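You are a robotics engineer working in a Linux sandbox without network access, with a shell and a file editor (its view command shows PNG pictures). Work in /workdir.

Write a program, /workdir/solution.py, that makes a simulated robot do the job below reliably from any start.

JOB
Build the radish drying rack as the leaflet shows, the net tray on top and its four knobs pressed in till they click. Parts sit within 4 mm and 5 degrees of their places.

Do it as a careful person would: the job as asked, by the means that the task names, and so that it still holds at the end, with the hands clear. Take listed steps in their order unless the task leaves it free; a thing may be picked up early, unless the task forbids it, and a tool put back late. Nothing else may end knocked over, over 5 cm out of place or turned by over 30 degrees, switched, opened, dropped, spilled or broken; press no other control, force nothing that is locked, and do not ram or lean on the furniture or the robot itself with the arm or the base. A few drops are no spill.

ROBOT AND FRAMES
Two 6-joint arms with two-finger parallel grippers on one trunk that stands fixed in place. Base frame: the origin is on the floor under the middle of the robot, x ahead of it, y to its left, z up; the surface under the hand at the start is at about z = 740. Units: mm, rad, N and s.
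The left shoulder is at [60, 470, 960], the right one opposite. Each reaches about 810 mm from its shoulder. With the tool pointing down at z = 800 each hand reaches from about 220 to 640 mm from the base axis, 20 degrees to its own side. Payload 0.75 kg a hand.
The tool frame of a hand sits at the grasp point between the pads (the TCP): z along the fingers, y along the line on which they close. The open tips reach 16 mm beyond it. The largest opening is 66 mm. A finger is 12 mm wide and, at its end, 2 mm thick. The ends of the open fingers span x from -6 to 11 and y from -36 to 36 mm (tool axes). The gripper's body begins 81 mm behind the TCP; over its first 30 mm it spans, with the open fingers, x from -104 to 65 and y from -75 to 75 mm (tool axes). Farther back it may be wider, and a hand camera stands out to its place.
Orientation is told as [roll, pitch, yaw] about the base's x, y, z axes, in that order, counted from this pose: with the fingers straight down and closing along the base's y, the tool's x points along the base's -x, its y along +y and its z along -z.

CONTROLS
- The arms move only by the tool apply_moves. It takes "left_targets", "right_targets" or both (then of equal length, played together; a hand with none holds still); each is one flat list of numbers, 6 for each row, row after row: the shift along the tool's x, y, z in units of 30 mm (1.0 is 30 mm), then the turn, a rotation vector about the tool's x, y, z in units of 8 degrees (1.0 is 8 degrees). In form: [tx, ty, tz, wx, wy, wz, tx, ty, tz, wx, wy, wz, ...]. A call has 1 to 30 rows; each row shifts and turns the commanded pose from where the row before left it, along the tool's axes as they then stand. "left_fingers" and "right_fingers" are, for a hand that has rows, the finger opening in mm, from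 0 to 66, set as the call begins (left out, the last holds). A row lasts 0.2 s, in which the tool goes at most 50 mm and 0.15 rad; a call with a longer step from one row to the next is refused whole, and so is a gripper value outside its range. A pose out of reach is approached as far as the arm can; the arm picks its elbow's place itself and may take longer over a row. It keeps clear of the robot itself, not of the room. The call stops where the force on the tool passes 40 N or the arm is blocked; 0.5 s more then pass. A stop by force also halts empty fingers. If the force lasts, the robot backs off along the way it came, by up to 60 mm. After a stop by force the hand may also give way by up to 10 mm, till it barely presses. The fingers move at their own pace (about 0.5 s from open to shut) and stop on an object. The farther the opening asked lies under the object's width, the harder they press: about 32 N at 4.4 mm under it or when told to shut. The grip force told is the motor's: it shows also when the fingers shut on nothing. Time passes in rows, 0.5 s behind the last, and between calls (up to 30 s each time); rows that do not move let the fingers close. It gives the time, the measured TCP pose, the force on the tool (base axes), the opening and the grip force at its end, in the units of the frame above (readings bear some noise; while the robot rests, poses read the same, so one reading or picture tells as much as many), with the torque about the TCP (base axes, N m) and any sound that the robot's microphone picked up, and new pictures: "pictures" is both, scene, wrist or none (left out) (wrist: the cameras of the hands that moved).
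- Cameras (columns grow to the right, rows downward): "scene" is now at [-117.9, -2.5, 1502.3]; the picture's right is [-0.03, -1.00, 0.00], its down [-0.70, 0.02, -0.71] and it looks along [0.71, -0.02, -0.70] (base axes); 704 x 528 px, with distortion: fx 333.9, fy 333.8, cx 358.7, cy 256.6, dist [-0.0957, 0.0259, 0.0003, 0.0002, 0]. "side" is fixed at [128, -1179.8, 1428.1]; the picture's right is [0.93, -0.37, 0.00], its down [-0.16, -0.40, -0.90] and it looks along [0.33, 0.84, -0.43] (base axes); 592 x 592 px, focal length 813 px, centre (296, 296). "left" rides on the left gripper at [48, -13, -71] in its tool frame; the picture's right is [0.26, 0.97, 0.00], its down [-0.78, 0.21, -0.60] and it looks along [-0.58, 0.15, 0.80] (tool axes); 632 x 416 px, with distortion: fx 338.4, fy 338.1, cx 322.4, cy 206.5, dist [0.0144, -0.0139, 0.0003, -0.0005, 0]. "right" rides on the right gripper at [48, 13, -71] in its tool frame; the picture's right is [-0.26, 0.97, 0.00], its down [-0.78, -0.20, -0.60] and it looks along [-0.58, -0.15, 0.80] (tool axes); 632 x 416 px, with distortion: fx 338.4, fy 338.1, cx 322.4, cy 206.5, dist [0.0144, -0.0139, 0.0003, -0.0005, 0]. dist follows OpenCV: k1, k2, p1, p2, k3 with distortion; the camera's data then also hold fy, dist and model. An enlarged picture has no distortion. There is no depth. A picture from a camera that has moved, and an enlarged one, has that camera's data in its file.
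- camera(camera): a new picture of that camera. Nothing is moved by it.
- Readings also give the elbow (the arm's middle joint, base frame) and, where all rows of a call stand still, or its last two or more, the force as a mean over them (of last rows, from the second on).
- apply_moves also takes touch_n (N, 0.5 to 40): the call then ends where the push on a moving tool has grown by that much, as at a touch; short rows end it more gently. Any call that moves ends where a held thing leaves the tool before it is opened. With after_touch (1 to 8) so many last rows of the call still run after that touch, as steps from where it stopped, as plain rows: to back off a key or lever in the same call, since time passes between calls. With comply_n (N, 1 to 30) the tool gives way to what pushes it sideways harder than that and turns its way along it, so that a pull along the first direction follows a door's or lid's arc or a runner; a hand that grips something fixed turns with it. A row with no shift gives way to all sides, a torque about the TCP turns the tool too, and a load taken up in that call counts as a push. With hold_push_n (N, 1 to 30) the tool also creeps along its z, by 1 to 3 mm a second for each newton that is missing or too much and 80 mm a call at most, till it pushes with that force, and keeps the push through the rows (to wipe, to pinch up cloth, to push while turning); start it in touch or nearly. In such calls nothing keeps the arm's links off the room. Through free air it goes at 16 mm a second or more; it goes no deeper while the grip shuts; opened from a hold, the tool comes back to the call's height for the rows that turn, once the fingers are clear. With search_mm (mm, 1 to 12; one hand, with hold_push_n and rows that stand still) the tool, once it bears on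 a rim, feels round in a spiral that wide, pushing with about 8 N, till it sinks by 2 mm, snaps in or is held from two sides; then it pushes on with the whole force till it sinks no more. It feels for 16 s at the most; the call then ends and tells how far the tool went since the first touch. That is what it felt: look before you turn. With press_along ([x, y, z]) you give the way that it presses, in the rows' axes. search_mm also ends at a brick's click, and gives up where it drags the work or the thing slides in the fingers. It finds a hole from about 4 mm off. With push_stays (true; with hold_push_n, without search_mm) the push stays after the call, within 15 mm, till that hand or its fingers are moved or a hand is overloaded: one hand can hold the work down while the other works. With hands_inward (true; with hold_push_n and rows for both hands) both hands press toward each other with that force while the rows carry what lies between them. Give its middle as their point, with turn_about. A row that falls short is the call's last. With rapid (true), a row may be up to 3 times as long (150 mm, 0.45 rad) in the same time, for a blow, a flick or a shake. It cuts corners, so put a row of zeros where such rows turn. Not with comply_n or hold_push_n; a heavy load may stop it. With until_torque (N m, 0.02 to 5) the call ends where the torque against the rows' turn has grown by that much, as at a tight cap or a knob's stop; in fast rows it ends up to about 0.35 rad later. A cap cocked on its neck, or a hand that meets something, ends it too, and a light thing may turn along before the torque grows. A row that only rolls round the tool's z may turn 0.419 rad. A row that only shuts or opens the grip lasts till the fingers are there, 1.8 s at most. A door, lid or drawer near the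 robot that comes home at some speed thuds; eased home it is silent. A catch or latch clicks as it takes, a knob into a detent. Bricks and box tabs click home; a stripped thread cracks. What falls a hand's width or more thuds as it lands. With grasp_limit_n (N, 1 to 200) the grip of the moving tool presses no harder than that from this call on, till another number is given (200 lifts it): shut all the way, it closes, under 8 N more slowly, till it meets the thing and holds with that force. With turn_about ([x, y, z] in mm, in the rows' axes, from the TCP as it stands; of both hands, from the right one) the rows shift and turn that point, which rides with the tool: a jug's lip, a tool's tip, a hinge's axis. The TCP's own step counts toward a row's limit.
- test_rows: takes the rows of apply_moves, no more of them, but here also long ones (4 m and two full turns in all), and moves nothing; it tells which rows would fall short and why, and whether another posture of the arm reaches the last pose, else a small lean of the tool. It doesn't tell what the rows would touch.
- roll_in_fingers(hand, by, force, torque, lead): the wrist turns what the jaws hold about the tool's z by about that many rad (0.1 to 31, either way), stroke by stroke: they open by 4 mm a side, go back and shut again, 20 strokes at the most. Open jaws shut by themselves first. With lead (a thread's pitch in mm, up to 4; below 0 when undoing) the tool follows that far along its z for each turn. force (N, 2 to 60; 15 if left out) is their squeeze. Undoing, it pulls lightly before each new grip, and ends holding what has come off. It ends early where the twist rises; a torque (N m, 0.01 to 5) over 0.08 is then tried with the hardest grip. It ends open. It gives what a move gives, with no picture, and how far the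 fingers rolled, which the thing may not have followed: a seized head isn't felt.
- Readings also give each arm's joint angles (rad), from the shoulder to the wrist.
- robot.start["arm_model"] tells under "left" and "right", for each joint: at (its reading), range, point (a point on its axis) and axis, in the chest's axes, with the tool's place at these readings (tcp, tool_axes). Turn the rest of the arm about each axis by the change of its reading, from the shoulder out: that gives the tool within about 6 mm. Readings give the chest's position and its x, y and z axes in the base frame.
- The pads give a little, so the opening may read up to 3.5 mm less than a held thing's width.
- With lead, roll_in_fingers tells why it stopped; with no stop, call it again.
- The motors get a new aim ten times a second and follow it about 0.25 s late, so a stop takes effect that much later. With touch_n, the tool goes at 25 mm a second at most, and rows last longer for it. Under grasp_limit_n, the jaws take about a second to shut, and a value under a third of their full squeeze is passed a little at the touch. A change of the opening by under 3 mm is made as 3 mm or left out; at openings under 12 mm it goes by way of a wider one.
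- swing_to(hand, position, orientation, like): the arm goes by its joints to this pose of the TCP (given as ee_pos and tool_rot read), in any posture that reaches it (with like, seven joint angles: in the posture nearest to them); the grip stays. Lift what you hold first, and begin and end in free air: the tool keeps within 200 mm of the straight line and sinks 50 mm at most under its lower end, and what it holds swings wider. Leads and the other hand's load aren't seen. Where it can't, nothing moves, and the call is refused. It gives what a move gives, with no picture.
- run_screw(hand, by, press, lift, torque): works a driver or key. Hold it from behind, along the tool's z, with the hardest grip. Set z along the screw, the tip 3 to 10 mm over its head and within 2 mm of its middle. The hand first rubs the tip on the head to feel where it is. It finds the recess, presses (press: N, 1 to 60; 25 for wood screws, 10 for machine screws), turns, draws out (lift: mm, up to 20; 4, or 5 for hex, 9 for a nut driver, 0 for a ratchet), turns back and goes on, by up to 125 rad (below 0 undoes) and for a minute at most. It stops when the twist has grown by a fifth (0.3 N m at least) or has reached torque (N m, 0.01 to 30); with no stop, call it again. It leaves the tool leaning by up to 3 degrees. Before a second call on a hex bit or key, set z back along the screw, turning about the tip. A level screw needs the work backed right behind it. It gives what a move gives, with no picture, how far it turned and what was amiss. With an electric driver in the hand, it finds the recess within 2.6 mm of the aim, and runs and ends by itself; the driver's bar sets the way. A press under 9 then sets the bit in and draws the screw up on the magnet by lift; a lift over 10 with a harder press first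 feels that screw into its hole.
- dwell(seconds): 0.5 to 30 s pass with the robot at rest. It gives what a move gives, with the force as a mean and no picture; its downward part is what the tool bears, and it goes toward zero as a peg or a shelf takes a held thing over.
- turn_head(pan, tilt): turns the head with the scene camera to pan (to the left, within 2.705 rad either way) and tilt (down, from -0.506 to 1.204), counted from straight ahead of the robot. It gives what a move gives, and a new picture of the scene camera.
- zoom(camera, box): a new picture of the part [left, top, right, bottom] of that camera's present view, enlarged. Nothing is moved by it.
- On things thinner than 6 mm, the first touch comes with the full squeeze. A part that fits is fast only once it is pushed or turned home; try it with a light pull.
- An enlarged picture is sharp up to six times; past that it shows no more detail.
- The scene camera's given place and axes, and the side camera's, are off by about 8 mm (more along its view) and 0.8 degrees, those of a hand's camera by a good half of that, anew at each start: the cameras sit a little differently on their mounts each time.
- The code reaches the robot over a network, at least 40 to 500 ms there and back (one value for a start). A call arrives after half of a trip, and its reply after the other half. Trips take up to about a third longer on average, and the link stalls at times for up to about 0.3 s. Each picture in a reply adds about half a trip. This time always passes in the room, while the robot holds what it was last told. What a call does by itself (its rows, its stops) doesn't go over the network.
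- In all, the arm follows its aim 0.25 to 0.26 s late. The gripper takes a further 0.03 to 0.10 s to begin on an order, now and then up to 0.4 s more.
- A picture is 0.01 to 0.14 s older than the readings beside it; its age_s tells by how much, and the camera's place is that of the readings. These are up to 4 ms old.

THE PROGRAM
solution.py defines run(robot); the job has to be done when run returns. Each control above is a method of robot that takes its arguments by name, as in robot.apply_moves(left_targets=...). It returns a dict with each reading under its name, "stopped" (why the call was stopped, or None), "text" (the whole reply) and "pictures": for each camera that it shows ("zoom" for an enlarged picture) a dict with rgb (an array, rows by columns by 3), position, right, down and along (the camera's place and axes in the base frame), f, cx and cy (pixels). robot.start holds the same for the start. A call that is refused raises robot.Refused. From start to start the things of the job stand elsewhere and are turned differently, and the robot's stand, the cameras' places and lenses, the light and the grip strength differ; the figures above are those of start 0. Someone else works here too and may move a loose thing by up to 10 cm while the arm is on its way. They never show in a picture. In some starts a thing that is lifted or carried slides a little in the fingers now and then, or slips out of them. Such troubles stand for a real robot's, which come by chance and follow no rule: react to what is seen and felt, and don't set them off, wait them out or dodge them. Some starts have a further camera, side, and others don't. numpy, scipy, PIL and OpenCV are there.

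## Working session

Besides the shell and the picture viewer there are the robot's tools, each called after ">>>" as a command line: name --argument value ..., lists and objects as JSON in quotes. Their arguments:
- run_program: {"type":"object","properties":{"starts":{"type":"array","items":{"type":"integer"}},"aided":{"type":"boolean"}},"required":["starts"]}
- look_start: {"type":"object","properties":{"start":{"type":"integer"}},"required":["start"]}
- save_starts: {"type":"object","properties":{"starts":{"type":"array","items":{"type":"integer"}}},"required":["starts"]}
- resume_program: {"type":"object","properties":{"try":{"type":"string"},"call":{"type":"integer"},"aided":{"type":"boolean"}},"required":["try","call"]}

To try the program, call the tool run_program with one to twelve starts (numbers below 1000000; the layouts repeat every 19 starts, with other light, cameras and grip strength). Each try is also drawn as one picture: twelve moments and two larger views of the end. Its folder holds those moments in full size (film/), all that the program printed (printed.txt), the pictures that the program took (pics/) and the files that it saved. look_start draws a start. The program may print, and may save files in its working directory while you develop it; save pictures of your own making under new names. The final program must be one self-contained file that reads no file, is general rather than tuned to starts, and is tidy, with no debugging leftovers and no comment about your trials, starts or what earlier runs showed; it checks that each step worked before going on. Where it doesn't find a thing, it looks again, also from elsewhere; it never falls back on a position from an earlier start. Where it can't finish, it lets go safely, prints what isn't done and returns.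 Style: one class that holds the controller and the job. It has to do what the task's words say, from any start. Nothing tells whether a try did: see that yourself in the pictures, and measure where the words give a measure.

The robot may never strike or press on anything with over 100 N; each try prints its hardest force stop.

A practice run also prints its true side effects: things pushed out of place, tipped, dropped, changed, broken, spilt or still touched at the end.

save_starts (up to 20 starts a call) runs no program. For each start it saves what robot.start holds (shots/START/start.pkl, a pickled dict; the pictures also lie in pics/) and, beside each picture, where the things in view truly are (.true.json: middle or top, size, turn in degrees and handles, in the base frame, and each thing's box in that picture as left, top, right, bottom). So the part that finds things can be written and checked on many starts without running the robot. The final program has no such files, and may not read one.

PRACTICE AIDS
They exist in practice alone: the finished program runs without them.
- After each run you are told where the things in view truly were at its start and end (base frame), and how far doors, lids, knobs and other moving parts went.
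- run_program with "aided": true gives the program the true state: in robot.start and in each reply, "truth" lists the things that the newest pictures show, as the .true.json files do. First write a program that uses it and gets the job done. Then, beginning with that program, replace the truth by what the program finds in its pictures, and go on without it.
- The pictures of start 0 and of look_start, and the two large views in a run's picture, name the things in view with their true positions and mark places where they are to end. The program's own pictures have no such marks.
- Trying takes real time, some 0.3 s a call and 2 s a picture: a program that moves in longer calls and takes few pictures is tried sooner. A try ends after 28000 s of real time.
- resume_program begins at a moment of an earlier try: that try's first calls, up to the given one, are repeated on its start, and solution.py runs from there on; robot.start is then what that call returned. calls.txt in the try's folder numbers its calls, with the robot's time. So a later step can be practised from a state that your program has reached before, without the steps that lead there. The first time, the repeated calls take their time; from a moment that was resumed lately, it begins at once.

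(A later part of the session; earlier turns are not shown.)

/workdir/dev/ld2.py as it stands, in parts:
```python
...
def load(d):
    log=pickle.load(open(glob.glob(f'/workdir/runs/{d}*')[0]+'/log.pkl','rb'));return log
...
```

>>> run_program --starts '[129,130,131,132,133,134,135,136,137,138,139,140]' --aided true

```text
start 129: the program ran to its end; ended at 1331 s after 790 calls; force stops 0; side effects: none; picture: runs/075_start129/film.png
truly, at the start (base frame, mm): drip tray middle [558.0, -129.0, 756.0], turned -179.0 degrees; slatted tray middle [537.0, 290.0, 756.0], turned 34.0 degrees; net tray middle [525.0, -495.0, 756.0], turned 141.0 degrees; bamboo post middle [489.0, 88.0, 785.0], turned -85.0 degrees; bamboo post middle [404.0, -269.0, 785.0], turned -94.0 degrees; bamboo post middle [537.0, 93.0, 785.0], turned -85.0 degrees; bamboo post middle [452.0, -273.0, 785.0], turned -94.0 degrees; bamboo post middle [584.0, 97.0, 785.0], turned -85.0 degrees; bamboo post middle [500.0, -276.0, 785.0], turned -94.0 degrees; bamboo post middle [632.0, 101.0, 785.0], turned -85.0 degrees; bamboo post middle [548.0, -279.0, 785.0], turned -94.0 degrees; corner knob middle [363.0, -80.0, 752.0], turned -37.0 degrees; corner knob middle [397.0, -133.0, 752.0], turned -94.0 degrees; corner knob middle [331.0, 20.0, 752.0], turned -68.0 degrees; corner knob middle [307.0, -41.0, 752.0], turned 90.0 degrees; peg board middle [428.0, -271.0, 748.0], turned -94.0 degrees
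truly, at the end (base frame, mm): drip tray middle [482.0, -82.0, 756.0], turned 106.0 degrees; slatted tray middle [482.0, -82.0, 846.0], turned -74.0 degrees; net tray middle [482.0, -83.0, 936.0], turned -74.0 degrees; bamboo post middle [517.0, 42.0, 801.0], turned -130.0 degrees; bamboo post middle [578.0, -169.0, 801.0], turned -25.0 degrees; bamboo post middle [386.0, 4.0, 801.0], turned -88.0 degrees; bamboo post middle [448.0, -207.0, 801.0], turned -69.0 degrees; bamboo post middle [516.0, 42.0, 891.0], turned -89.0 degrees; bamboo post middle [578.0, -169.0, 891.0], turned -104.0 degrees; bamboo post middle [386.0, 4.0, 891.0], turned -104.0 degrees; bamboo post middle [447.0, -207.0, 891.0], turned -72.0 degrees; corner knob middle [386.0, 4.0, 957.0], turned -160.0 degrees; corner knob middle [578.0, -170.0, 957.0], turned -71.0 degrees; corner knob middle [516.0, 42.0, 957.0], turned 111.0 degrees; corner knob middle [447.0, -208.0, 957.0], turned -72.0 degrees
The rack is built and its four knobs have clicked.
791 calls 1330s cpu 201

start 130: the program ran to its end; ended at 1320 s after 714 calls; force stops 0; side effects: none; picture: runs/075_start130/film.png
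truly, at the start (base frame, mm): drip tray middle [519.0, 190.0, 756.0], turned 175.0 degrees; slatted tray middle [560.0, 572.0, 756.0], turned -165.0 degrees; net tray middle [450.0, -271.0, 756.0], turned 133.0 degrees; bamboo post middle [386.0, 327.0, 785.0], turned -90.0 degrees; bamboo post middle [399.0, -78.0, 785.0], turned -92.0 degrees; bamboo post middle [434.0, 327.0, 785.0], turned -90.0 degrees; bamboo post middle [447.0, -80.0, 785.0], turned -92.0 degrees; bamboo post middle [482.0, 327.0, 785.0], turned -90.0 degrees; bamboo post middle [495.0, -81.0, 785.0], turned -92.0 degrees; bamboo post middle [530.0, 327.0, 785.0], turned -90.0 degrees; bamboo post middle [542.0, -83.0, 785.0], turned -92.0 degrees; corner knob middle [257.0, 218.0, 752.0], turned 42.0 degrees; corner knob middle [532.0, 22.0, 752.0], turned -24.0 degrees; corner knob middle [625.0, 344.0, 752.0], turned -64.0 degrees; corner knob middle [302.0, 103.0, 752.0], turned -167.0 degrees; peg board middle [423.0, -79.0, 748.0], turned -92.0 degrees
truly, at the end (base frame, mm): drip tray middle [464.0, 105.0, 756.0], turned 91.0 degrees; slatted tray middle [464.0, 105.0, 846.0], turned 92.0 degrees; net tray middle [464.0, 105.0, 936.0], turned 91.0 degrees; bamboo post middle [529.0, 217.0, 801.0], turned -103.0 degrees; bamboo post middle [535.0, -3.0, 801.0], turned -116.0 degrees; bamboo post middle [393.0, 213.0, 801.0], turned -118.0 degrees; bamboo post middle [399.0, -7.0, 801.0], turned -60.0 degrees; bamboo post middle [529.0, 217.0, 891.0], turned -104.0 degrees; bamboo post middle [535.0, -3.0, 891.0], turned -73.0 degrees; bamboo post middle [393.0, 213.0, 891.0], turned -117.0 degrees; bamboo post middle [399.0, -7.0, 891.0], turned -89.0 degrees; corner knob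 middle [529.0, 217.0, 957.0], turned 91.0 degrees; corner knob middle [393.0, 213.0, 957.0], turned 48.0 degrees; corner knob middle [535.0, -3.0, 957.0], turned 121.0 degrees; corner knob middle [399.0, -7.0, 957.0], turned -146.0 degrees; peg board middle [411.0, 328.0, 748.0], turned -90.0 degrees
The rack is built and its four knobs have clicked.
715 calls 1319s cpu 231

start 131: the program ran to its end; ended at 1303 s after 701 calls; force stops 0; side effects: none; picture: runs/075_start131/film.png
truly, at the start (base frame, mm): drip tray middle [535.0, -41.0, 756.0], turned 81.0 degrees; slatted tray middle [505.0, 354.0, 756.0], turned 129.0 degrees; net tray middle [525.0, -495.0, 756.0], turned -41.0 degrees; bamboo post middle [468.0, 132.0, 785.0], turned -89.0 degrees; bamboo post middle [494.0, -230.0, 785.0], turned -89.0 degrees; bamboo post middle [516.0, 133.0, 785.0], turned -89.0 degrees; bamboo post middle [542.0, -230.0, 785.0], turned -89.0 degrees; bamboo post middle [564.0, 133.0, 785.0], turned -89.0 degrees; bamboo post middle [590.0, -229.0, 785.0], turned -89.0 degrees; bamboo post middle [612.0, 134.0, 785.0], turned -89.0 degrees; bamboo post middle [638.0, -228.0, 785.0], turned -89.0 degrees; corner knob middle [309.0, 127.0, 752.0], turned -77.0 degrees; corner knob middle [338.0, 31.0, 752.0], turned -176.0 degrees; corner knob middle [317.0, -47.0, 752.0], turned 23.0 degrees; corner knob middle [347.0, -322.0, 752.0], turned 90.0 degrees; peg board middle [492.0, 132.0, 748.0], turned -89.0 degrees
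truly, at the end (base frame, mm): drip tray middle [455.0, -53.0, 756.0], turned 88.0 degrees; slatted tray middle [455.0, -54.0, 846.0], turned 88.0 degrees; net tray middle [455.0, -54.0, 936.0], turned 88.0 degrees; bamboo post middle [526.0, 55.0, 801.0], turned -108.0 degrees; bamboo post middle [520.0, -165.0, 801.0], turned -106.0 degrees; bamboo post middle [390.0, 59.0, 801.0], turned -107.0 degrees; bamboo post middle [384.0, -161.0, 801.0], turned -92.0 degrees; bamboo post middle [526.0, 54.0, 891.0], turned -109.0 degrees; bamboo post middle [520.0, -165.0, 891.0], turned -106.0 degrees; bamboo post middle [390.0, 58.0, 891.0], turned -107.0 degrees; bamboo post middle [384.0, -162.0, 891.0], turned -76.0 degrees; corner knob middle [390.0, 58.0, 957.0], turned 58.0 degrees; corner knob middle [384.0, -162.0, 957.0], turned -124.0 degrees; corner knob middle [526.0, 55.0, 957.0], turned 115.0 degrees; corner knob middle [520.0, -165.0, 957.0], turned -92.0 degrees
The rack is built and its four knobs have clicked.
702 calls 1302s cpu 183

start 132: the program ran to its end; ended at 1605 s after 834 calls; force stops 0; side effects: none; picture: runs/075_start132/film.png
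truly, at the start (base frame, mm): drip tray middle [468.0, -32.0, 756.0], turned -165.0 degrees; slatted tray middle [704.0, 329.0, 756.0], turned -167.0 degrees; net tray middle [503.0, -453.0, 756.0], turned -31.0 degrees; bamboo post middle [436.0, 177.0, 785.0], turned -90.0 degrees; bamboo post middle [485.0, -222.0, 785.0], turned -88.0 degrees; bamboo post middle [484.0, 177.0, 785.0], turned -90.0 degrees; bamboo post middle [533.0, -221.0, 785.0], turned -88.0 degrees; bamboo post middle [532.0, 177.0, 785.0], turned -90.0 degrees; bamboo post middle [581.0, -219.0, 785.0], turned -88.0 degrees; bamboo post middle [580.0, 177.0, 785.0], turned -90.0 degrees; bamboo post middle [629.0, -218.0, 785.0], turned -88.0 degrees; corner knob middle [577.0, 125.0, 752.0], turned -27.0 degrees; corner knob middle [379.0, 118.0, 752.0], turned 71.0 degrees; corner knob middle [671.0, 103.0, 752.0], turned 109.0 degrees; corner knob middle [391.0, -176.0, 752.0], turned -93.0 degrees
truly, at the end (base frame, mm): drip tray middle [468.0, -10.0, 756.0], turned -92.0 degrees; slatted tray middle [468.0, -10.0, 846.0], turned 88.0 degrees; net tray middle [468.0, -11.0, 936.0], turned 88.0 degrees; bamboo post middle [404.0, 102.0, 891.0], turned -76.0 degrees; bamboo post middle [532.0, -123.0, 801.0], turned -92.0 degrees; bamboo post middle [540.0, 97.0, 801.0], turned -122.0 degrees; bamboo post middle [396.0, -118.0, 801.0], turned -77.0 degrees; bamboo post middle [404.0, 102.0, 801.0], turned -92.0 degrees; bamboo post middle [532.0, -123.0, 891.0], turned -97.0 degrees; bamboo post middle [540.0, 97.0, 891.0], turned -92.0 degrees; bamboo post middle [396.0, -118.0, 891.0], turned -62.0 degrees; corner knob middle [404.0, 102.0, 957.0], turned 106.0 degrees;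 corner knob middle [540.0, 97.0, 957.0], turned 121.0 degrees; corner knob middle [397.0, -118.0, 957.0], turned 130.0 degrees; corner knob middle [533.0, -123.0, 957.0], turned -60.0 degrees
The rack is built and its four knobs have clicked.
835 calls 1603s cpu 231

start 133: the program ran to its end; ended at 1368 s after 815 calls; force stops 0; side effects: none; picture: runs/075_start133/film.png
truly, at the start (base frame, mm): drip tray middle [574.0, 85.0, 756.0], turned -15.0 degrees; slatted tray middle [491.0, 512.0, 756.0], turned 179.0 degrees; net tray middle [468.0, -359.0, 756.0], turned 138.0 degrees; bamboo post middle [538.0, 327.0, 785.0], turned -77.0 degrees; bamboo post middle [500.0, -123.0, 785.0], turned -81.0 degrees; bamboo post middle [585.0, 338.0, 785.0], turned -77.0 degrees; bamboo post middle [548.0, -116.0, 785.0], turned -81.0 degrees; bamboo post middle [632.0, 348.0, 785.0], turned -77.0 degrees; bamboo post middle [595.0, -109.0, 785.0], turned -81.0 degrees; bamboo post middle [678.0, 359.0, 785.0], turned -77.0 degrees; bamboo post middle [643.0, -101.0, 785.0], turned -81.0 degrees; corner knob middle [376.0, 154.0, 752.0], turned 60.0 degrees; corner knob middle [396.0, 19.0, 752.0], turned -104.0 degrees; corner knob middle [388.0, 70.0, 752.0], turned -1.0 degrees; corner knob middle [313.0, -167.0, 752.0], turned -12.0 degrees; peg board middle [524.0, -119.0, 748.0], turned -81.0 degrees
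truly, at the end (base frame, mm): drip tray middle [446.0, 70.0, 756.0], turned -88.0 degrees; slatted tray middle [446.0, 70.0, 846.0], turned 92.0 degrees; net tray middle [446.0, 71.0, 936.0], turned 92.0 degrees; bamboo post middle [511.0, 183.0, 801.0], turned -103.0 degrees; bamboo post middle [518.0, -38.0, 801.0], turned -76.0 degrees; bamboo post middle [375.0, 178.0, 801.0], turned -150.0 degrees; bamboo post middle [382.0, -42.0, 801.0], turned -64.0 degrees; bamboo post middle [511.0, 182.0, 891.0], turned -89.0 degrees; bamboo post middle [518.0, -37.0, 891.0], turned -73.0 degrees; bamboo post middle [375.0, 178.0, 891.0], turned -103.0 degrees; bamboo post middle [382.0, -42.0, 891.0], turned -58.0 degrees; corner knob middle [375.0, 178.0, 957.0], turned 45.0 degrees; corner knob middle [382.0, -42.0, 957.0], turned -120.0 degrees; corner knob middle [510.0, 183.0, 957.0], turned 128.0 degrees; corner knob middle [518.0, -37.0, 957.0], turned -88.0 degrees
The rack is built and its four knobs have clicked.
816 calls 1368s cpu 360

start 134: the program ran to its end; ended at 1437 s after 853 calls; force stops 0; side effects: none; picture: runs/075_start134/film.png
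truly, at the start (base frame, mm): drip tray middle [592.0, -52.0, 756.0], turned 73.0 degrees; slatted tray middle [666.0, 328.0, 756.0], turned 61.0 degrees; net tray middle [525.0, -505.0, 756.0], turned -72.0 degrees; bamboo post middle [486.0, 127.0, 785.0], turned -90.0 degrees; bamboo post middle [486.0, -267.0, 785.0], turned -90.0 degrees; bamboo post middle [534.0, 127.0, 785.0], turned -90.0 degrees; bamboo post middle [534.0, -267.0, 785.0], turned -90.0 degrees; bamboo post middle [582.0, 127.0, 785.0], turned -90.0 degrees; bamboo post middle [582.0, -267.0, 785.0], turned -90.0 degrees; bamboo post middle [630.0, 127.0, 785.0], turned -90.0 degrees; bamboo post middle [630.0, -267.0, 785.0], turned -90.0 degrees; corner knob middle [365.0, -60.0, 752.0], turned -105.0 degrees; corner knob middle [461.0, -310.0, 752.0], turned 130.0 degrees; corner knob middle [443.0, 60.0, 752.0], turned -88.0 degrees; corner knob middle [426.0, -148.0, 752.0], turned 107.0 degrees; peg board middle [510.0, -267.0, 748.0], turned -90.0 degrees
truly, at the end (base frame, mm): drip tray middle [439.0, -53.0, 756.0], turned 90.0 degrees; slatted tray middle [439.0, -53.0, 846.0], turned 90.0 degrees; net tray middle [439.0, -53.0, 936.0], turned -90.0 degrees; bamboo post middle [508.0, 56.0, 801.0], turned -106.0 degrees; bamboo post middle [506.0, -164.0, 801.0], turned -93.0 degrees; bamboo post middle [371.0, 57.0, 801.0], turned -120.0 degrees; bamboo post middle [370.0, -163.0, 801.0], turned -91.0 degrees; bamboo post middle [508.0, 56.0, 891.0], turned -76.0 degrees; bamboo post middle [506.0, -164.0, 891.0], turned -68.0 degrees; bamboo post middle [372.0, 58.0, 891.0], turned -95.0 degrees; bamboo post middle [370.0, -162.0, 891.0], turned -61.0 degrees; corner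 knob middle [508.0, 56.0, 957.0], turned 122.0 degrees; corner knob middle [506.0, -164.0, 957.0], turned -91.0 degrees; corner knob middle [372.0, 57.0, 957.0], turned 58.0 degrees; corner knob middle [370.0, -163.0, 957.0], turned 138.0 degrees
The rack is built and its four knobs have clicked.
854 calls 1436s cpu 348 | 77:the knob is not where it was

start 135: the program ran to its end; ended at 1356 s after 708 calls; force stops 0; side effects: none; picture: runs/075_start135/film.png
truly, at the start (base frame, mm): drip tray middle [487.0, -50.0, 756.0], turned -85.0 degrees; slatted tray middle [485.0, 441.0, 756.0], turned -134.0 degrees; net tray middle [515.0, -419.0, 756.0], turned 132.0 degrees; bamboo post middle [550.0, 143.0, 785.0], turned -81.0 degrees; bamboo post middle [463.0, -217.0, 785.0], turned -91.0 degrees; bamboo post middle [597.0, 151.0, 785.0], turned -81.0 degrees; bamboo post middle [511.0, -218.0, 785.0], turned -91.0 degrees; bamboo post middle [645.0, 158.0, 785.0], turned -81.0 degrees; bamboo post middle [559.0, -218.0, 785.0], turned -91.0 degrees; bamboo post middle [692.0, 166.0, 785.0], turned -81.0 degrees; bamboo post middle [607.0, -219.0, 785.0], turned -91.0 degrees; corner knob middle [392.0, 162.0, 752.0], turned 158.0 degrees; corner knob middle [316.0, -134.0, 752.0], turned 140.0 degrees; corner knob middle [407.0, 244.0, 752.0], turned -27.0 degrees; corner knob middle [336.0, 101.0, 752.0], turned 123.0 degrees; peg board middle [487.0, -218.0, 748.0], turned -91.0 degrees
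truly, at the end (base frame, mm): drip tray middle [487.0, -50.0, 756.0], turned -85.0 degrees; slatted tray middle [487.0, -51.0, 846.0], turned -85.0 degrees; net tray middle [487.0, -51.0, 936.0], turned 94.0 degrees; bamboo post middle [546.0, 65.0, 801.0], turned -99.0 degrees; bamboo post middle [563.0, -154.0, 801.0], turned -85.0 degrees; bamboo post middle [410.0, 53.0, 801.0], turned -115.0 degrees; bamboo post middle [428.0, -166.0, 801.0], turned -75.0 degrees; bamboo post middle [546.0, 64.0, 891.0], turned -101.0 degrees; bamboo post middle [563.0, -155.0, 891.0], turned -100.0 degrees; bamboo post middle [410.0, 54.0, 891.0], turned -160.0 degrees; bamboo post middle [428.0, -166.0, 891.0], turned -117.0 degrees; corner knob middle [410.0, 54.0, 957.0], turned 172.0 degrees; corner knob middle [563.0, -155.0, 957.0], turned -83.0 degrees; corner knob middle [546.0, 64.0, 957.0], turned 98.0 degrees; corner knob middle [336.0, 101.0, 752.0], turned 123.0 degrees
Not done: knobs (the left arm cannot reach).
709 calls 1355s cpu 151 | 633:the left arm cannot reach | 643:the left arm cannot reach | 652:the left arm cannot reach | 661:the left arm cannot reach | 670:the left arm cannot reach | 679:the left arm cannot reach | 688:the left arm cannot reach | 697:the left arm cannot reach | 706:the left arm cannot reach

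start 136: the program ran to its end; ended at 1256 s after 727 calls; force stops 0; side effects: none; picture: runs/075_start136/film.png
truly, at the start (base frame, mm): drip tray middle [469.0, 99.0, 756.0], turned 6.0 degrees; slatted tray middle [549.0, 465.0, 756.0], turned -86.0 degrees; net tray middle [492.0, -373.0, 756.0], turned 33.0 degrees; bamboo post middle [377.0, 260.0, 785.0], turned -101.0 degrees; bamboo post middle [468.0, -137.0, 785.0], turned -93.0 degrees; bamboo post middle [424.0, 251.0, 785.0], turned -101.0 degrees; bamboo post middle [516.0, -140.0, 785.0], turned -93.0 degrees; bamboo post middle [471.0, 241.0, 785.0], turned -101.0 degrees; bamboo post middle [564.0, -142.0, 785.0], turned -93.0 degrees; bamboo post middle [518.0, 232.0, 785.0], turned -101.0 degrees; bamboo post middle [612.0, -145.0, 785.0], turned -93.0 degrees; corner knob middle [367.0, -79.0, 752.0], turned -89.0 degrees; corner knob middle [288.0, -74.0, 752.0], turned -129.0 degrees; corner knob middle [690.0, 209.0, 752.0], turned -28.0 degrees; corner knob middle [514.0, -57.0, 752.0], turned -160.0 degrees; peg board middle [400.0, 255.0, 748.0], turned -101.0 degrees
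truly, at the end (base frame, mm): drip tray middle [501.0, 59.0, 756.0], turned -15.0 degrees; slatted tray middle [501.0, 59.0, 846.0], turned 165.0 degrees; net tray middle [501.0, 59.0, 936.0], turned 165.0 degrees; bamboo post middle [624.0, 97.0, 801.0], turned -135.0 degrees; bamboo post middle [590.0, -34.0, 801.0], turned -10.0 degrees; bamboo post middle [411.0, 153.0, 801.0], turned -119.0 degrees; bamboo post middle [377.0, 21.0, 801.0], turned -53.0 degrees; bamboo post middle [624.0, 97.0, 891.0], turned -74.0 degrees; bamboo post middle [590.0, -34.0, 891.0], turned -58.0 degrees; bamboo post middle [412.0, 153.0, 891.0], turned -165.0 degrees; bamboo post middle [377.0, 21.0, 891.0], turned -76.0 degrees; corner knob middle [377.0, 21.0, 957.0], turned -90.0 degrees; corner knob middle [625.0, 97.0, 957.0], turned 119.0 degrees; corner knob middle [412.0, 153.0, 957.0], turned -150.0 degrees; corner knob middle [590.0, -34.0, 957.0], turned -80.0 degrees
The rack is built and its four knobs have clicked.
728 calls 1256s cpu 183

start 137: the program ran to its end; ended at 1219 s after 726 calls; force stops 0; side effects: none; picture: runs/075_start137/film.png
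truly, at the start (base frame, mm): drip tray middle [512.0, -11.0, 756.0], turned 163.0 degrees; slatted tray middle [552.0, 510.0, 756.0], turned 90.0 degrees; net tray middle [522.0, -398.0, 756.0], turned 90.0 degrees; bamboo post middle [498.0, 272.0, 785.0], turned -92.0 degrees; bamboo post middle [528.0, -178.0, 785.0], turned -95.0 degrees; bamboo post middle [546.0, 270.0, 785.0], turned -92.0 degrees; bamboo post middle [576.0, -182.0, 785.0], turned -95.0 degrees; bamboo post middle [594.0, 268.0, 785.0], turned -92.0 degrees; bamboo post middle [624.0, -186.0, 785.0], turned -95.0 degrees; bamboo post middle [642.0, 267.0, 785.0], turned -92.0 degrees; bamboo post middle [672.0, -190.0, 785.0], turned -95.0 degrees; corner knob middle [414.0, 180.0, 752.0], turned -51.0 degrees; corner knob middle [383.0, -283.0, 752.0], turned 149.0 degrees; corner knob middle [658.0, 146.0, 752.0], turned -154.0 degrees; corner knob middle [334.0, -58.0, 752.0], turned -57.0 degrees; peg board middle [552.0, -180.0, 748.0], turned -95.0 degrees
truly, at the end (base frame, mm): drip tray middle [451.0, 23.0, 756.0], turned 92.0 degrees; slatted tray middle [451.0, 24.0, 846.0], turned 92.0 degrees; net tray middle [451.0, 23.0, 936.0], turned 91.0 degrees; bamboo post middle [516.0, 135.0, 801.0], turned -148.0 degrees; bamboo post middle [522.0, -85.0, 801.0], turned -77.0 degrees; bamboo post middle [380.0, 132.0, 801.0], turned -118.0 degrees; bamboo post middle [386.0, -88.0, 801.0], turned -61.0 degrees; bamboo post middle [517.0, 135.0, 891.0], turned -118.0 degrees; bamboo post middle [522.0, -85.0, 891.0], turned -73.0 degrees; bamboo post middle [381.0, 132.0, 891.0], turned -118.0 degrees; bamboo post middle [386.0, -88.0, 891.0], turned -73.0 degrees; corner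 knob middle [381.0, 131.0, 957.0], turned 58.0 degrees; corner knob middle [522.0, -85.0, 957.0], turned -104.0 degrees; corner knob middle [517.0, 135.0, 957.0], turned 102.0 degrees; corner knob middle [386.0, -88.0, 957.0], turned -109.0 degrees
The rack is built and its four knobs have clicked.
727 calls 1218s cpu 323 | 110:the knob is not where it was

start 138: the program ran to its end; ended at 1494 s after 814 calls; force stops 0; side effects: none; picture: runs/075_start138/film.png
truly, at the start (base frame, mm): drip tray middle [561.0, 42.0, 756.0], turned -137.0 degrees; slatted tray middle [538.0, 455.0, 756.0], turned -13.0 degrees; net tray middle [470.0, -414.0, 756.0], turned 139.0 degrees; bamboo post middle [416.0, 250.0, 785.0], turned -98.0 degrees; bamboo post middle [438.0, -171.0, 785.0], turned -91.0 degrees; bamboo post middle [464.0, 244.0, 785.0], turned -98.0 degrees; bamboo post middle [486.0, -172.0, 785.0], turned -91.0 degrees; bamboo post middle [511.0, 237.0, 785.0], turned -98.0 degrees; bamboo post middle [534.0, -173.0, 785.0], turned -91.0 degrees; bamboo post middle [559.0, 230.0, 785.0], turned -98.0 degrees; bamboo post middle [582.0, -174.0, 785.0], turned -91.0 degrees; corner knob middle [370.0, 65.0, 752.0], turned 165.0 degrees; corner knob middle [290.0, -85.0, 752.0], turned -62.0 degrees; corner knob middle [334.0, 133.0, 752.0], turned 135.0 degrees; corner knob middle [375.0, -34.0, 752.0], turned 54.0 degrees; peg board middle [440.0, 247.0, 748.0], turned -98.0 degrees
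truly, at the end (base frame, mm): drip tray middle [442.0, 23.0, 756.0], turned -90.0 degrees; slatted tray middle [441.0, 23.0, 846.0], turned -90.0 degrees; net tray middle [441.0, 23.0, 936.0], turned 90.0 degrees; bamboo post middle [509.0, 133.0, 801.0], turned -111.0 degrees; bamboo post middle [510.0, -87.0, 801.0], turned -79.0 degrees; bamboo post middle [373.0, 132.0, 801.0], turned -119.0 degrees; bamboo post middle [374.0, -87.0, 801.0], turned -90.0 degrees; bamboo post middle [509.0, 133.0, 891.0], turned -106.0 degrees; bamboo post middle [510.0, -87.0, 891.0], turned -75.0 degrees; bamboo post middle [373.0, 133.0, 891.0], turned -133.0 degrees; bamboo post middle [374.0, -87.0, 891.0], turned -75.0 degrees; corner knob middle [510.0, -87.0, 957.0], turned -126.0 degrees; corner knob middle [374.0, -87.0, 957.0], turned -75.0 degrees; corner knob middle [509.0, 133.0, 957.0], turned 117.0 degrees; corner knob middle [373.0, 133.0, 957.0], turned 57.0 degrees
The rack is built and its four knobs have clicked.
815 calls 1493s cpu 313

start 139: the program ran to its end; ended at 1621 s after 786 calls; force stops 0; side effects: none; picture: runs/075_start139/film.png
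truly, at the start (base frame, mm): drip tray middle [564.0, 6.0, 756.0], turned 1.0 degrees; slatted tray middle [486.0, 343.0, 756.0], turned 165.0 degrees; net tray middle [536.0, -404.0, 756.0], turned 177.0 degrees; bamboo post middle [496.0, 159.0, 785.0], turned -79.0 degrees; bamboo post middle [506.0, -231.0, 785.0], turned -93.0 degrees; bamboo post middle [543.0, 168.0, 785.0], turned -79.0 degrees; bamboo post middle [554.0, -233.0, 785.0], turned -93.0 degrees; bamboo post middle [590.0, 178.0, 785.0], turned -79.0 degrees; bamboo post middle [602.0, -235.0, 785.0], turned -93.0 degrees; bamboo post middle [638.0, 187.0, 785.0], turned -79.0 degrees; bamboo post middle [650.0, -238.0, 785.0], turned -93.0 degrees; corner knob middle [376.0, -68.0, 752.0], turned -49.0 degrees; corner knob middle [465.0, -133.0, 752.0], turned 38.0 degrees; corner knob middle [339.0, 174.0, 752.0], turned 123.0 degrees; corner knob middle [359.0, -383.0, 752.0], turned 83.0 degrees; peg board middle [530.0, -232.0, 748.0], turned -93.0 degrees
truly, at the end (base frame, mm): drip tray middle [467.0, -39.0, 756.0], turned 89.0 degrees; slatted tray middle [467.0, -39.0, 846.0], turned -91.0 degrees; net tray middle [467.0, -39.0, 936.0], turned -91.0 degrees; bamboo post middle [536.0, 70.0, 801.0], turned -106.0 degrees; bamboo post middle [533.0, -149.0, 801.0], turned -92.0 degrees; bamboo post middle [400.0, 72.0, 801.0], turned -107.0 degrees; bamboo post middle [397.0, -148.0, 801.0], turned -60.0 degrees; bamboo post middle [536.0, 70.0, 891.0], turned -106.0 degrees; bamboo post middle [534.0, -150.0, 891.0], turned -92.0 degrees; bamboo post middle [400.0, 72.0, 891.0], turned -91.0 degrees; bamboo post middle [398.0, -148.0, 891.0], turned -61.0 degrees; corner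 knob middle [534.0, -150.0, 957.0], turned -58.0 degrees; corner knob middle [398.0, -148.0, 957.0], turned -58.0 degrees; corner knob middle [536.0, 70.0, 957.0], turned 89.0 degrees; corner knob middle [400.0, 71.0, 957.0], turned -165.0 degrees
The rack is built and its four knobs have clicked.
787 calls 1619s cpu 236 | 535:the net tray is not where it was

start 140: the program ran to its end; ended at 1234 s after 788 calls; force stops 0; side effects: none; picture: runs/075_start140/film.png
truly, at the start (base frame, mm): drip tray middle [499.0, 20.0, 756.0], turned -73.0 degrees; slatted tray middle [492.0, 481.0, 756.0], turned -138.0 degrees; net tray middle [548.0, -322.0, 756.0], turned 175.0 degrees; bamboo post middle [428.0, 212.0, 785.0], turned -85.0 degrees; bamboo post middle [436.0, -167.0, 785.0], turned -90.0 degrees; bamboo post middle [476.0, 216.0, 785.0], turned -85.0 degrees; bamboo post middle [484.0, -167.0, 785.0], turned -90.0 degrees; bamboo post middle [523.0, 220.0, 785.0], turned -85.0 degrees; bamboo post middle [532.0, -167.0, 785.0], turned -90.0 degrees; bamboo post middle [571.0, 224.0, 785.0], turned -85.0 degrees; bamboo post middle [580.0, -167.0, 785.0], turned -90.0 degrees; corner knob middle [349.0, 36.0, 752.0], turned -54.0 degrees; corner knob middle [311.0, -253.0, 752.0], turned 125.0 degrees; corner knob middle [342.0, 265.0, 752.0], turned 12.0 degrees; corner knob middle [677.0, -108.0, 752.0], turned -157.0 degrees; peg board middle [452.0, 214.0, 748.0], turned -85.0 degrees
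truly, at the end (base frame, mm): drip tray middle [469.0, 26.0, 756.0], turned -88.0 degrees; slatted tray middle [469.0, 26.0, 846.0], turned 92.0 degrees; net tray middle [468.0, 26.0, 936.0], turned -88.0 degrees; bamboo post middle [533.0, 138.0, 801.0], turned -87.0 degrees; bamboo post middle [405.0, -87.0, 801.0], turned -74.0 degrees; bamboo post middle [397.0, 133.0, 801.0], turned -108.0 degrees; bamboo post middle [540.0, -81.0, 891.0], turned -88.0 degrees; bamboo post middle [532.0, 139.0, 891.0], turned -88.0 degrees; bamboo post middle [404.0, -86.0, 891.0], turned -79.0 degrees; bamboo post middle [397.0, 134.0, 891.0], turned -74.0 degrees; bamboo post middle [541.0, -82.0, 801.0], turned -58.0 degrees; corner knob middle [540.0, -81.0, 957.0], turned -120.0 degrees; corner knob middle [396.0, 134.0, 957.0], turned -162.0 degrees; corner knob middle [532.0, 139.0, 957.0], turned 77.0 degrees; corner knob middle [404.0, -86.0, 957.0], turned 118.0 degrees
The rack is built and its four knobs have clicked.
789 calls 1234s cpu 183
```

```bash
cd /workdir; cat my/r3_a.txt | cut -c1-260; grep -n "\[6[2-5][0-9] " runs/075_start135/dbg.txt | cut -c1-230 | tail -22; grep -h "HEARD thud\|!!!" runs/075_*/dbg.txt | cut -c1-140 | head -30
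```

```text
1000 OK 53s 2115 cal7 cal7 d545,37,85>460,10,90:l p:L0.9 p:L0.8 p:R0.9 p:R0.8 s:L2.4 p:L0.9 p:L1.0 p:R0.9 p:R1.5 n:R1.7 k:L2.7 k:L3.1 k:L3.6 k:L3.0
1001 OK 60s 2311 cal7 cal7 d462,66,34>440,25,90:l k@390,700:L2.6 k@390,320:L1.3 p:L1.0 p:L1.0 p:R0.9 p:R0.8 s:L0.9 p:L0.9 p:L0.8 p:R0.9 p:R0.9 n:R1.8 k:L2.7 k:L2.7 k:R3.2 k:L2.9
1002 OK 48s 2242 cal7 cal7 d510,-8,135>480,-5,90:l k@310,-120:R1.3 p:L1.0 p:L0.9 p:R0.9 p:R0.8 s:L1.5 p:L1.0 p:L0.8 p:R1.1 p:R2.5 n:R1.7 k:L3.0 k:R4.1 k:R2.9 k:R2.8
1003 OK 136s 2162 cal7 cal7 d496,-70,89>480,-50,105:r p:L0.9 p:L0.9 p:R0.9 p:R0.9 s:L2.0 p:L1.1 p:L1.2 p:R1.0 p:R0.8 n:R1.2 k:L4.4 k:R2.9 k:R3.2 k:R2.7
1004 OK 296s 2179 cal7 cal7 d473,19,27>460,10,90:l p:L0.9 p:L0.8 p:R0.9 p:R0.9 s:L1.2(9.4>13.4) p:L1.1 p:L0.9 p:R1.0 p:R2.5 n:R1.7 k:L3.1 k:L4.6 k:L4.2 k@450,380:L0.8 k:L3.4
1005 OK 567s 2073 cal7 cal7 d549,-104,150>480,-50,105:r p:L1.0 p:L0.9 p:R1.1 p:R0.9 s:L1.9 p:L1.0 p:L0.8 p:R1.0 p:R0.8 n:R1.1 k:L2.8 k:R3.1 k:R2.9 k:R3.8
1006 OK 221s 2285 cal7 cal7 d544,-22,54>520,-50,105:r p:L1.1 p:L0.9 p:R1.3 p:R0.8 s:L2.7(12.4>13.5) p:L1.1 p:L1.4 p:R1.2 p:R2.0 n:R1.6 k:R4.8 k:R3.2 k:R2.8 k@330,180:L1.5 k:R4.5
1007 OK 97s 2234 cal7 cal7 d525,-117,158>480,-110,165:r k@430,-240:R0.8 p:R1.7 p:L1.0 p:R1.0 p:R0.9 s:L3.6 p:R1.7 p:L1.0 p:R0.9 p:L2.3 n:R0.8 k:R4.0 k:L2.8 k:R3.9 k:R4.0
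1008 OK 138s 2451 cal7 cal6 d574,-76,39>540,-50,90:r k@370,220:L3.2 k@370,-180:R2.4 p:L1.8 p:L0.9 p:R1.0 p:R0.8 s:L3.0(11.9>13.4) p:L2.3 p:L1.5 p:R1.0 p:R3.0 n:R1.8 k:L2.9 k:R3.0 k:R4.2 k:L5.8
1009 OK 69s 2524 cal7 cal7 d506,-112,9>480,-110,0:r k@370,200:L6.5 p:R2.1(13.3>13.0) p:L1.2 p:R1.0 p:R0.9 s:L3.3(11.0>13.4) p:R2.0 p:L1.5 p:R0.9 p:L4.1 n:R0.9 k:L3.8 k:L2.8 k:L3.0 k@310,140:L1.3 k:R3.0
1010 OK 149s 2268 cal7 cal7 d535,-100,165>480,-65,105:r k@310,-140:R3.6 p:L0.9 p:L0.9 p:R0.9 p:R0.8 s:L2.2(8.1>13.4) p:L1.1 p:L1.6 p:R0.9 p:R0.8 n:R0.9 k:L3.0 k:L3.7 k:R3.2 k:R2.7
1011 OK 49s 2248 cal7 cal7 d539,-39,38>540,-50,105:r k@450,560:L3.9 p:L1.3 p:L1.0 p:R1.4 p:R0.8 s:L3.3(8.7>13.6) p:L1.6 p:L1.7 p:R1.8 p:R0.9 n:R1.9 k:L2.7 k:R2.9 k:R3.9 k:R2.8
1012 OK 92s 2251 cal7 cal7 d569,-32,43>520,-5,90:r p:L1.3 p:L0.8 p:R1.1 p:R0.8 s:L1.9(10.5>13.3) p:L1.2 p:L0.8 p:R1.1 p:R2.5 n:R2.5 k:L3.6 k:R3.2 k:R2.9 k:R4.9
1013 OK 61s 2207 cal7 cal7 d471,124,121>440,100,90:l k@450,-560:R1.4 p:L0.8 p:L0.9 p:R1.2 p:R1.0 s:L0.7 p:L0.8 p:L0.8 p:R1.4 p:R1.4 n:R2.5 k:L2.7 k:R3.9 k:R2.7 k:R3.3
1014 OK 102s 2210 cal7 cal7 d542,9,162>460,-5,90:l k@430,620:L3.3 k@430,-320:R8.3 p:L0.9 p:L0.8 p:R0.9 p:R0.8 s:L1.3 p:L0.8 p:L0.8 p:R0.9 p:R0.8 n:R1.5 k:L2.6 k:L3.6 k:R2.8 k:R3.6
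1015 OK 83s 2095 cal7 cal6 d545,-15,115>520,-35,105:r k@430,320:L2.1 p:L1.0 p:L0.8 p:R1.8 p:R0.9 s:L2.5(8.8>13.6) p:L1.1 p:L0.9 p:R2.1 p:R0.9 n:R2.0 k:L2.7 k:L3.4 k:R4.8 k:R2.7
1016 OK 92s 2064 cal7 cal7 d522,-57,64>440,-50,90:r p:L0.9 p:L0.8 p:R0.9 p:R0.9 s:L1.6 p:L1.0 p:L1.0 p:R0.8 p:R0.7 n:R0.9 k:L2.8 k:R3.2 k:R4.6 k:R3.4
1017 OK 21s 2139 cal7 cal7 d575,164,175>480,175,30:l k@430,300:L1.9 k@350,260:L1.7 p:L1.0 p:L0.9 p:L1.1 p:L1.0 s:L1.1(13.5>10.4) p:L0.8 p:L0.9 p:L4.2 p:R1.5 n:R7.6(8.6>14.1) k:L2.7 k:L3.6 k:L4.3 k:R2.8
1018 OK 80s 2160 cal7 cal6 d524,60,157>540,40,90:l k@410,-280:R1.0 p:L1.1 p:L0.8 p:R1.8 p:R0.8 s:L1.7(10.2>13.5) p:L1.1 p:L0.8 p:R1.7 p:R1.6 n:R3.2(8.4>13.4) k:L2.9 k:L4.2 k:R2.9 k:R3.4
1019 OK 77s 2383 cal7 cal7 d515,-61,84>480,-50,105:r k@430,620:L6.3 k@450,260:L4.0 k@370,240:L1.5 p:L1.0 p:L0.9 p:R0.9 p:R0.8 s:L2.0 p:L0.9 p:L0.8 p:R0.9 p:R1.0 n:R1.1 k:L2.8 k:L2.8 k:R3.8 k:L3.5
1020 OK 30s 2207 cal7 cal6 d500,55,14>500,70,75:l k@370,720:L6.3 p:L1.0 p:L0.8 p:R1.1 p:R1.0 s:L0.8 p:L1.3 p:L1.1 p:R1.2 p:R2.7 n:R2.9 k:L2.8 k:L2.6 k:L4.2 k:L2.9
1021 OK 29s 2121 cal7 cal7 p:L1.6 p:L0.9 p:R1.3 p:R0.8 k@390,240:L4.2 s:L1.4 p:L2.0 p:L1.1 p:R1.3 p:R0.8 n:R1.4 k:L2.9 k:R3.3 k:R3.8 k:R3.5
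1022 OK 66s 2191 cal7 cal7 d589,-130,106>560,-80,105:r k@370,-220:R1.1 p:L2.8 p:L1.0 p:R1.6 p:R0.9 s:L6.3(8.8>14.1) p:L2.7 p:L2.4 p:R1.6 p:R0.7 n:R2.0 k:L2.8 k:R4.7 k:R3.0 k:R2.6
1023 OK 33s 2081 cal7 cal7 d565,-22,148>480,25,0:r p:L1.3 p:L0.9 p:R1.7 p:R0.9 s:L1.1 p:L1.3 p:L1.0 p:R1.9 p:R0.8 n:R2.0 k:L4.7 k:L4.3 k:R4.8 k:R3.4
1024 OK 133s 2123 cal7 cal7 d496,-27,67>480,-5,90:r k@430,320:L1.6 p:L0.9 p:L0.8 p:R0.9 p:R0.8 s:L1.6 p:L0.9 p:L0.8 p:R0.9 p:R1.0 n:R1.8 k:L2.7 k:L3.1 k:R2.8 k:R3.8
1025 FAIL ts, net tray, knobs (a part cannot be brought to its place). 45s 1491 cal7 cal7 d548,133,29>480,130,15:l k@450,-560:R1.2 k@450,380:L3.3 k@370,420:L4.3 p:L1.0 p:L1.0 p:L4.7(13.4>12.5) p:R1.4 s:L0.7 p:L0.8 p:L0.9 p:R2.4(13.3>10.6)
1026 OK 50s 1994 cal7 cal7 d543,-75,35>460,-65,90:r p:L1.1 p:L0.9 p:R0.9 p:R0.9 s:L2.0(12.0>13.3) p:L1.2 p:L0.9 p:R0.9 p:R0.9 n:R1.0 k:L3.0 k:L2.9 k:R2.7 k:R3.6
1027 OK 71s 2246 cal7 cal7 d539,-121,102>560,-65,105:r k@390,240:L2.6 p:L1.9 p:L0.9 p:R1.7 p:R0.8 s:L4.8(8.8>13.9) p:L1.7 p:L1.5 p:R1.6 p:R1.9 n:R2.3 k:L2.8 k:R3.0 k:R3.0 k:R3.4
1028 FAIL ts, net tray, knobs (a part cannot be brought to its place). 48s 1349 cal7 cal7 d514,131,122>480,100,105:l k@310,160:L0.8 k@410,280:L5.5 p:L1.0 p:L0.9 p:L2.9(13.4>13.1) p:R1.8 s:L0.7 p:L0.8 p:L0.8 p:R4.5(13.3>12.6)
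1029 FAIL ts, net tray, knobs (a part cannot be brought to its place). 61s 1448 cal7 cal7 d575,138,9>460,115,30:l k@450,420:L2.2 k@410,660:L1.1 k@370,-220:R1.4 p:L0.9 p:L1.0 p:L1.4 p:R0.9 s:L0.9 p:L0.9 p:L0.9 p:R0.9
1030 OK 82s 2348 cal7 cal7 d464,-54,146>480,-65,105:r k@430,620:L6.2 k@370,240:L1.0 p:L1.0 p:L1.0 p:R0.9 p:R0.8 s:L2.3(12.4>13.4) p:L1.2 p:L2.1(13.4>9.7) p:R0.9 p:R1.0 n:R1.0 k:L2.8 k:L2.8 k:R3.0 k@470,-480:R7.1 k:R2.5
1031 OK 66s 2140 cal7 cal6 d593,92,119>440,130,0:l p:L1.0 p:L1.0 p:R3.2(11.7>13.6) p:R1.1 s:L0.7 p:L0.8 p:L0.8 p:R3.9 p:R3.2(13.5>10.4) n:R3.4(11.9>13.6) k:L2.7 k:R4.9 k:R3.1 k:R3.5
1032 OK 68s 2178 cal7 cal7 d493,151,179>440,130,45:l k@410,280:L2.2 k@350,220:L6.3 p:L1.0 p:L0.9 p:R0.9 p:R1.0 s:L0.7 p:L0.8 p:L0.7 p:R1.0 p:R1.4 n:R3.3(10.7>13.7) k:L3.5 k:L3.8 k:R2.7 k:R6.6
313:[621 1088s]     settle z=235.0 n=5 off 0.0 0.3 1.2 F 4.5 3.0 2.9
314:[625 1092s] HEARD snap
315:[629 1098s]     lift n=3 0.0 -0.5 30.2 F -3.6 -2.8 -1.6
316:[629 1098s]   pressed F 13.2
317:[629 1098s] MOVE knob 333.2 107.6 751.6 -> 450.0 380.0 751.6 left cost 3.8 tilt-in-hand 102
318:[633 1116s]   look l knob rel -0.2 0.4 0.6 moved -0.1 0.3 -0.0 a=0.82/85 all=0.82/85 
319:[633 1116s] !!! the left arm cannot reach < reach<seize<seize<move<move<lay_aside<fill_corner
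320:[640 1129s] survey {} drip tray 488,-46,0; board 572,151,0; board 486,-216,-0; knob 333,108,12 built 14
321:[640 1129s] MOVE knob 333.2 107.6 751.6 -> 450.0 380.0 751.6 left cost 3.2 tilt-in-hand 102
322:[643 1146s]   look l knob rel -0.0 0.6 0.5 moved -0.1 0.5 -0.0 a=0.83/88 all=0.83/88 
323:[643 1146s] !!! the left arm cannot reach < reach<seize<seize<move<move<lay_aside<fill_corner
324:[649 1157s] survey {} drip tray 488,-46,0; board 572,151,0; board 486,-216,-0; knob 333,108,12 built 14
325:[649 1157s] MOVE knob 333.2 107.6 751.6 -> 450.0 380.0 751.6 left cost 2.7 tilt-in-hand 102
326:[652 1174s]   look l knob rel 0.0 0.6 0.5 moved -0.0 0.6 -0.0 a=0.85/88 all=0.85/88 
327:[652 1174s] !!! the left arm cannot reach < reach<seize<seize<move<move<lay_aside<fill_corner
328:[658 1186s] survey {} drip tray 488,-46,0; board 572,151,0; board 486,-216,-0; knob 333,108,12 built 14
329:[658 1186s] MOVE knob 333.2 107.6 751.6 -> 450.0 380.0 751.6 left cost 1.9 tilt-in-hand 102
[77 250s] !!! the knob is not where it was < look<look<seize<seize<move<move<lay_aside
[633 1116s] !!! the left arm cannot reach < reach<seize<seize<move<move<lay_aside<fill_corner
[643 1146s] !!! the left arm cannot reach < reach<seize<seize<move<move<lay_aside<fill_corner
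[652 1174s] !!! the left arm cannot reach < reach<seize<seize<move<move<lay_aside<fill_corner
[661 1202s] !!! the left arm cannot reach < reach<seize<seize<move<move<lay_aside<fill_corner
[670 1231s] !!! the left arm cannot reach < reach<seize<seize<move<move<lay_aside<fill_corner
[679 1260s] !!! the left arm cannot reach < reach<seize<seize<move<move<lay_aside<fill_corner
[688 1288s] !!! the left arm cannot reach < reach<seize<seize<move<move<lay_aside<fill_corner
[697 1317s] !!! the left arm cannot reach < reach<seize<seize<move<move<lay_aside<fill_corner
[706 1346s] !!! the left arm cannot reach < reach<seize<seize<move<move<lay_aside<fill_corner
[110 297s] !!! the knob is not where it was < look<look<leave<leave<move<move<lay_aside
[535 1126s] !!! the net tray is not where it was < look<look<seize<seize<move<move<stack
```

```bash
cd /workdir && cat dev/replay.py; cat dev/dbg.py; python - <<'EOF'
import pickle,numpy as np
log=pickle.load(open('/workdir/runs/075_start135/log.pkl','rb'))
for i in (632,633,643,652,661,697,706):
    nm,k,r=log[i];print(i,nm,r['left_ee_pos'],r['left_tool_rot'],r['left_joint angles'])
EOF
grep -n "calibrated\|mount" runs/075_start135/dbg.txt | tail -5; grep -n "MOVE knob" runs/075_start135/dbg.txt | cut -c1-200
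```

```text
# replays a try offline up to a call, with the try's own code; gives the builder and the module's globals
import glob,pickle,os,sys,cv2,numpy as np,types,tempfile
class Stop(BaseException): pass
def decode(r):
    r=dict(r);r['pictures']={k:dict(p,rgb=cv2.imdecode(p['rgb'],1) if p['rgb'].ndim<3 else p['rgb']) for k,p in r.get('pictures',{}).items()};return r
def state(d,N):
    D=glob.glob(f'/workdir/runs/{d}*')[0];f=f'{D}/state_{N}.pkl'
    if os.path.exists(f): return pickle.load(open(f,'rb'))
    log=pickle.load(open(D+'/log.pkl','rb'));cwd=os.getcwd();os.chdir(tempfile.mkdtemp())
    G={'__name__':'x'};exec(open(D+'/solution.py').read(),G)
    class Fake:
        start=log[0][2];Refused=KeyError;n=0
        def __getattr__(s,name):
            def g(**k):
                Fake.n+=1
                if Fake.n>N: raise Stop
                assert log[Fake.n][0]==name,(Fake.n,name,log[Fake.n][0])
                return decode(log[Fake.n][2])
            return g
    b=G['RackBuilder'](Fake())
    try: b.work()
    except Stop: pass
    os.chdir(cwd);st={k:v for k,v in b.__dict__.items() if k!='robot'};pickle.dump(st,open(f,'wb'));return st
def collect(d,method='look'):
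    """States (and arguments) just before each call of a method, with the number of calls made by then."""
    D=glob.glob(f'/workdir/runs/{d}*')[0];f=f'{D}/states_{method}.pkl'
    if os.path.exists(f): return pickle.load(open(f,'rb'))
    log=pickle.load(open(D+'/log.pkl','rb'));cwd=os.getcwd();os.chdir(tempfile.mkdtemp())
    G={'__name__':'x'};exec(open(D+'/solution.py').read(),G);out=[]
    class Fake:
        start=log[0][2];Refused=KeyError;n=0
        def __getattr__(s,name):
            def g(**k):
                Fake.n+=1
                if Fake.n>=len(log) or log[Fake.n][0]!=name: raise Stop
                return decode(log[Fake.n][2])
            return g
    B=G['RackBuilder'];orig=getattr(B,method)
    def hook(s,*a,**k):
        out.append((Fake.n,pickle.dumps(({k:v for k,v in s.__dict__.items() if k not in('robot','head_picture')},a))));return orig(s,*a,**k)
    setattr(B,method,hook)
    try: B(Fake()).work()
    except Stop: pass
    os.chdir(cwd);pickle.dump(out,open(f,'wb'));return out
if __name__=='__main__':
    for d in sys.argv[1:]: print(d,len(collect(d)))
import pickle,time,traceback
np.set_printoptions(precision=1,suppress=True,linewidth=200)
def deg(x): return np.round(np.r_[x[:3],np.degrees(x[3:])],2)
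class Log:
    def __init__(s,robot): s.robot=robot;s.log=[('start',{},robot.start)];s.start=robot.start;s.Refused=robot.Refused;s.truth=robot.start.get('truth');s.t=0
    def __getattr__(s,n):
        def f(**k):
            r=getattr(s.robot,n)(**k);s.log.append((n,k,r))
            if r.get('truth'): s.truth=r['truth']
            s.t=r.get('t',s.t)
            return r
        return f
    def save(s): pickle.dump(s.log,open('log.pkl','wb'))
LOG=open('dbg.txt','w')
def say(*a,**k):
    print(*a,*[f'{n}={np.round(v,2) if not isinstance(v,str) else v}' for n,v in k.items()],file=LOG,flush=True)
def draw(view,groups,scale=1.5):
    im=cv2.resize(view.rgb.clip(0,255).astype(np.uint8),None,fx=scale,fy=scale,interpolation=cv2.INTER_CUBIC)
    for g in groups:
        if g.view is not view: continue
        ok=(g.weight>0)&(np.abs(edge_gaps(g))<1.3) if hasattr(g,'weight') else np.ones(len(g.points),bool)
        for p,o in zip(edge_pixels(g),ok):
            cv2.circle(im,tuple(int(x) for x in np.round(((p+.5)*scale-.5)*16)),14,(0,255,0) if o else (255,0,255),-1,cv2.LINE_AA,4)
    return im
def _note(self,tag,view=None,groups=(),**k):
    n=len(self.robot.log)-1
    say(f'[{n} {self.robot.t:.0f}s] {tag}',**k)
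    if view is not None: cv2.imwrite(f'fit_{n:03d}_{tag.replace(" ","_")}.jpg',draw(view,groups)[...,::-1])
RackBuilder.note=_note
632 apply_moves [335.3, 115.3, 793.2] [-0.052, 0.145, 2.016] [0.92, 0.506, 0.0, 1.808, -0.037, 0.674, 2.965]
633 apply_moves [335.4, 115.2, 793.0] [-0.052, 0.145, 2.016] [0.92, 0.506, 0.0, 1.808, -0.037, 0.674, 2.965]
643 apply_moves [334.1, 114.3, 791.2] [-0.05, 0.136, 2.007] [0.923, 0.515, 0.0, 1.799, -0.033, 0.684, 2.958]
652 apply_moves [334.5, 114.5, 791.4] [-0.054, 0.14, 2.005] [0.923, 0.513, 0.0, 1.803, -0.037, 0.677, 2.958]
661 apply_moves [334.3, 114.8, 790.5] [-0.052, 0.134, 2.002] [0.923, 0.517, 0.0, 1.799, -0.035, 0.684, 2.953]
697 apply_moves [335.4, 115.4, 790.2] [-0.053, 0.132, 1.998] [0.92, 0.517, 0.0, 1.799, -0.035, 0.684, 2.946]
706 apply_moves [335.3, 116.7, 789.6] [-0.051, 0.129, 2.004] [0.918, 0.518, 0.0, 1.798, -0.033, 0.688, 2.95]
13:[35 116s]   mount 0.9 1.2 0.1
14:[38 132s]   mount 0.9 1.1 -0.0
15:[40 137s]   mount 0.9 1.2 -0.0
16:[43 151s]   mount 0.9 1.2 0.0
17:[43 151s] calibrated right 7 res 0.5 0.4 0.5 0.1 0.3 0.1 err 0.8 0.4 -1.0 -0.7 4.4 5.2 | 14.9 -2.2 -0.9 0.2 0.2 0.1
239:[468 812s] MOVE knob 409.5 246.4 751.6 -> 545.7 69.6 954.3 left cost 2.7 tilt-in-hand 90
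265:[522 904s] MOVE knob 387.0 167.4 751.6 -> 411.6 58.9 954.5 left cost 3.2 tilt-in-hand 102
291:[575 996s] MOVE knob 314.3 -129.0 751.6 -> 566.4 -148.1 954.4 right cost 2.8 tilt-in-hand 90
317:[629 1098s] MOVE knob 333.2 107.6 751.6 -> 450.0 380.0 751.6 left cost 3.8 tilt-in-hand 102
321:[640 1129s] MOVE knob 333.2 107.6 751.6 -> 450.0 380.0 751.6 left cost 3.2 tilt-in-hand 102
325:[649 1157s] MOVE knob 333.2 107.6 751.6 -> 450.0 380.0 751.6 left cost 2.7 tilt-in-hand 102
329:[658 1186s] MOVE knob 333.2 107.6 751.6 -> 450.0 380.0 751.6 left cost 1.9 tilt-in-hand 102
333:[667 1214s] MOVE knob 333.2 107.6 751.6 -> 450.0 380.0 751.6 left cost 2.2 tilt-in-hand 102
337:[676 1242s] MOVE knob 333.2 107.6 751.6 -> 450.0 380.0 751.6 left cost 2.1 tilt-in-hand 102
341:[685 1271s] MOVE knob 333.2 107.6 751.6 -> 450.0 380.0 751.6 left cost 3.4 tilt-in-hand 102
345:[694 1300s] MOVE knob 333.3 107.6 751.6 -> 450.0 380.0 751.6 left cost 1.9 tilt-in-hand 102
349:[703 1328s] MOVE knob 333.2 107.6 751.6 -> 450.0 380.0 751.6 left cost 2.0 tilt-in-hand 102
```

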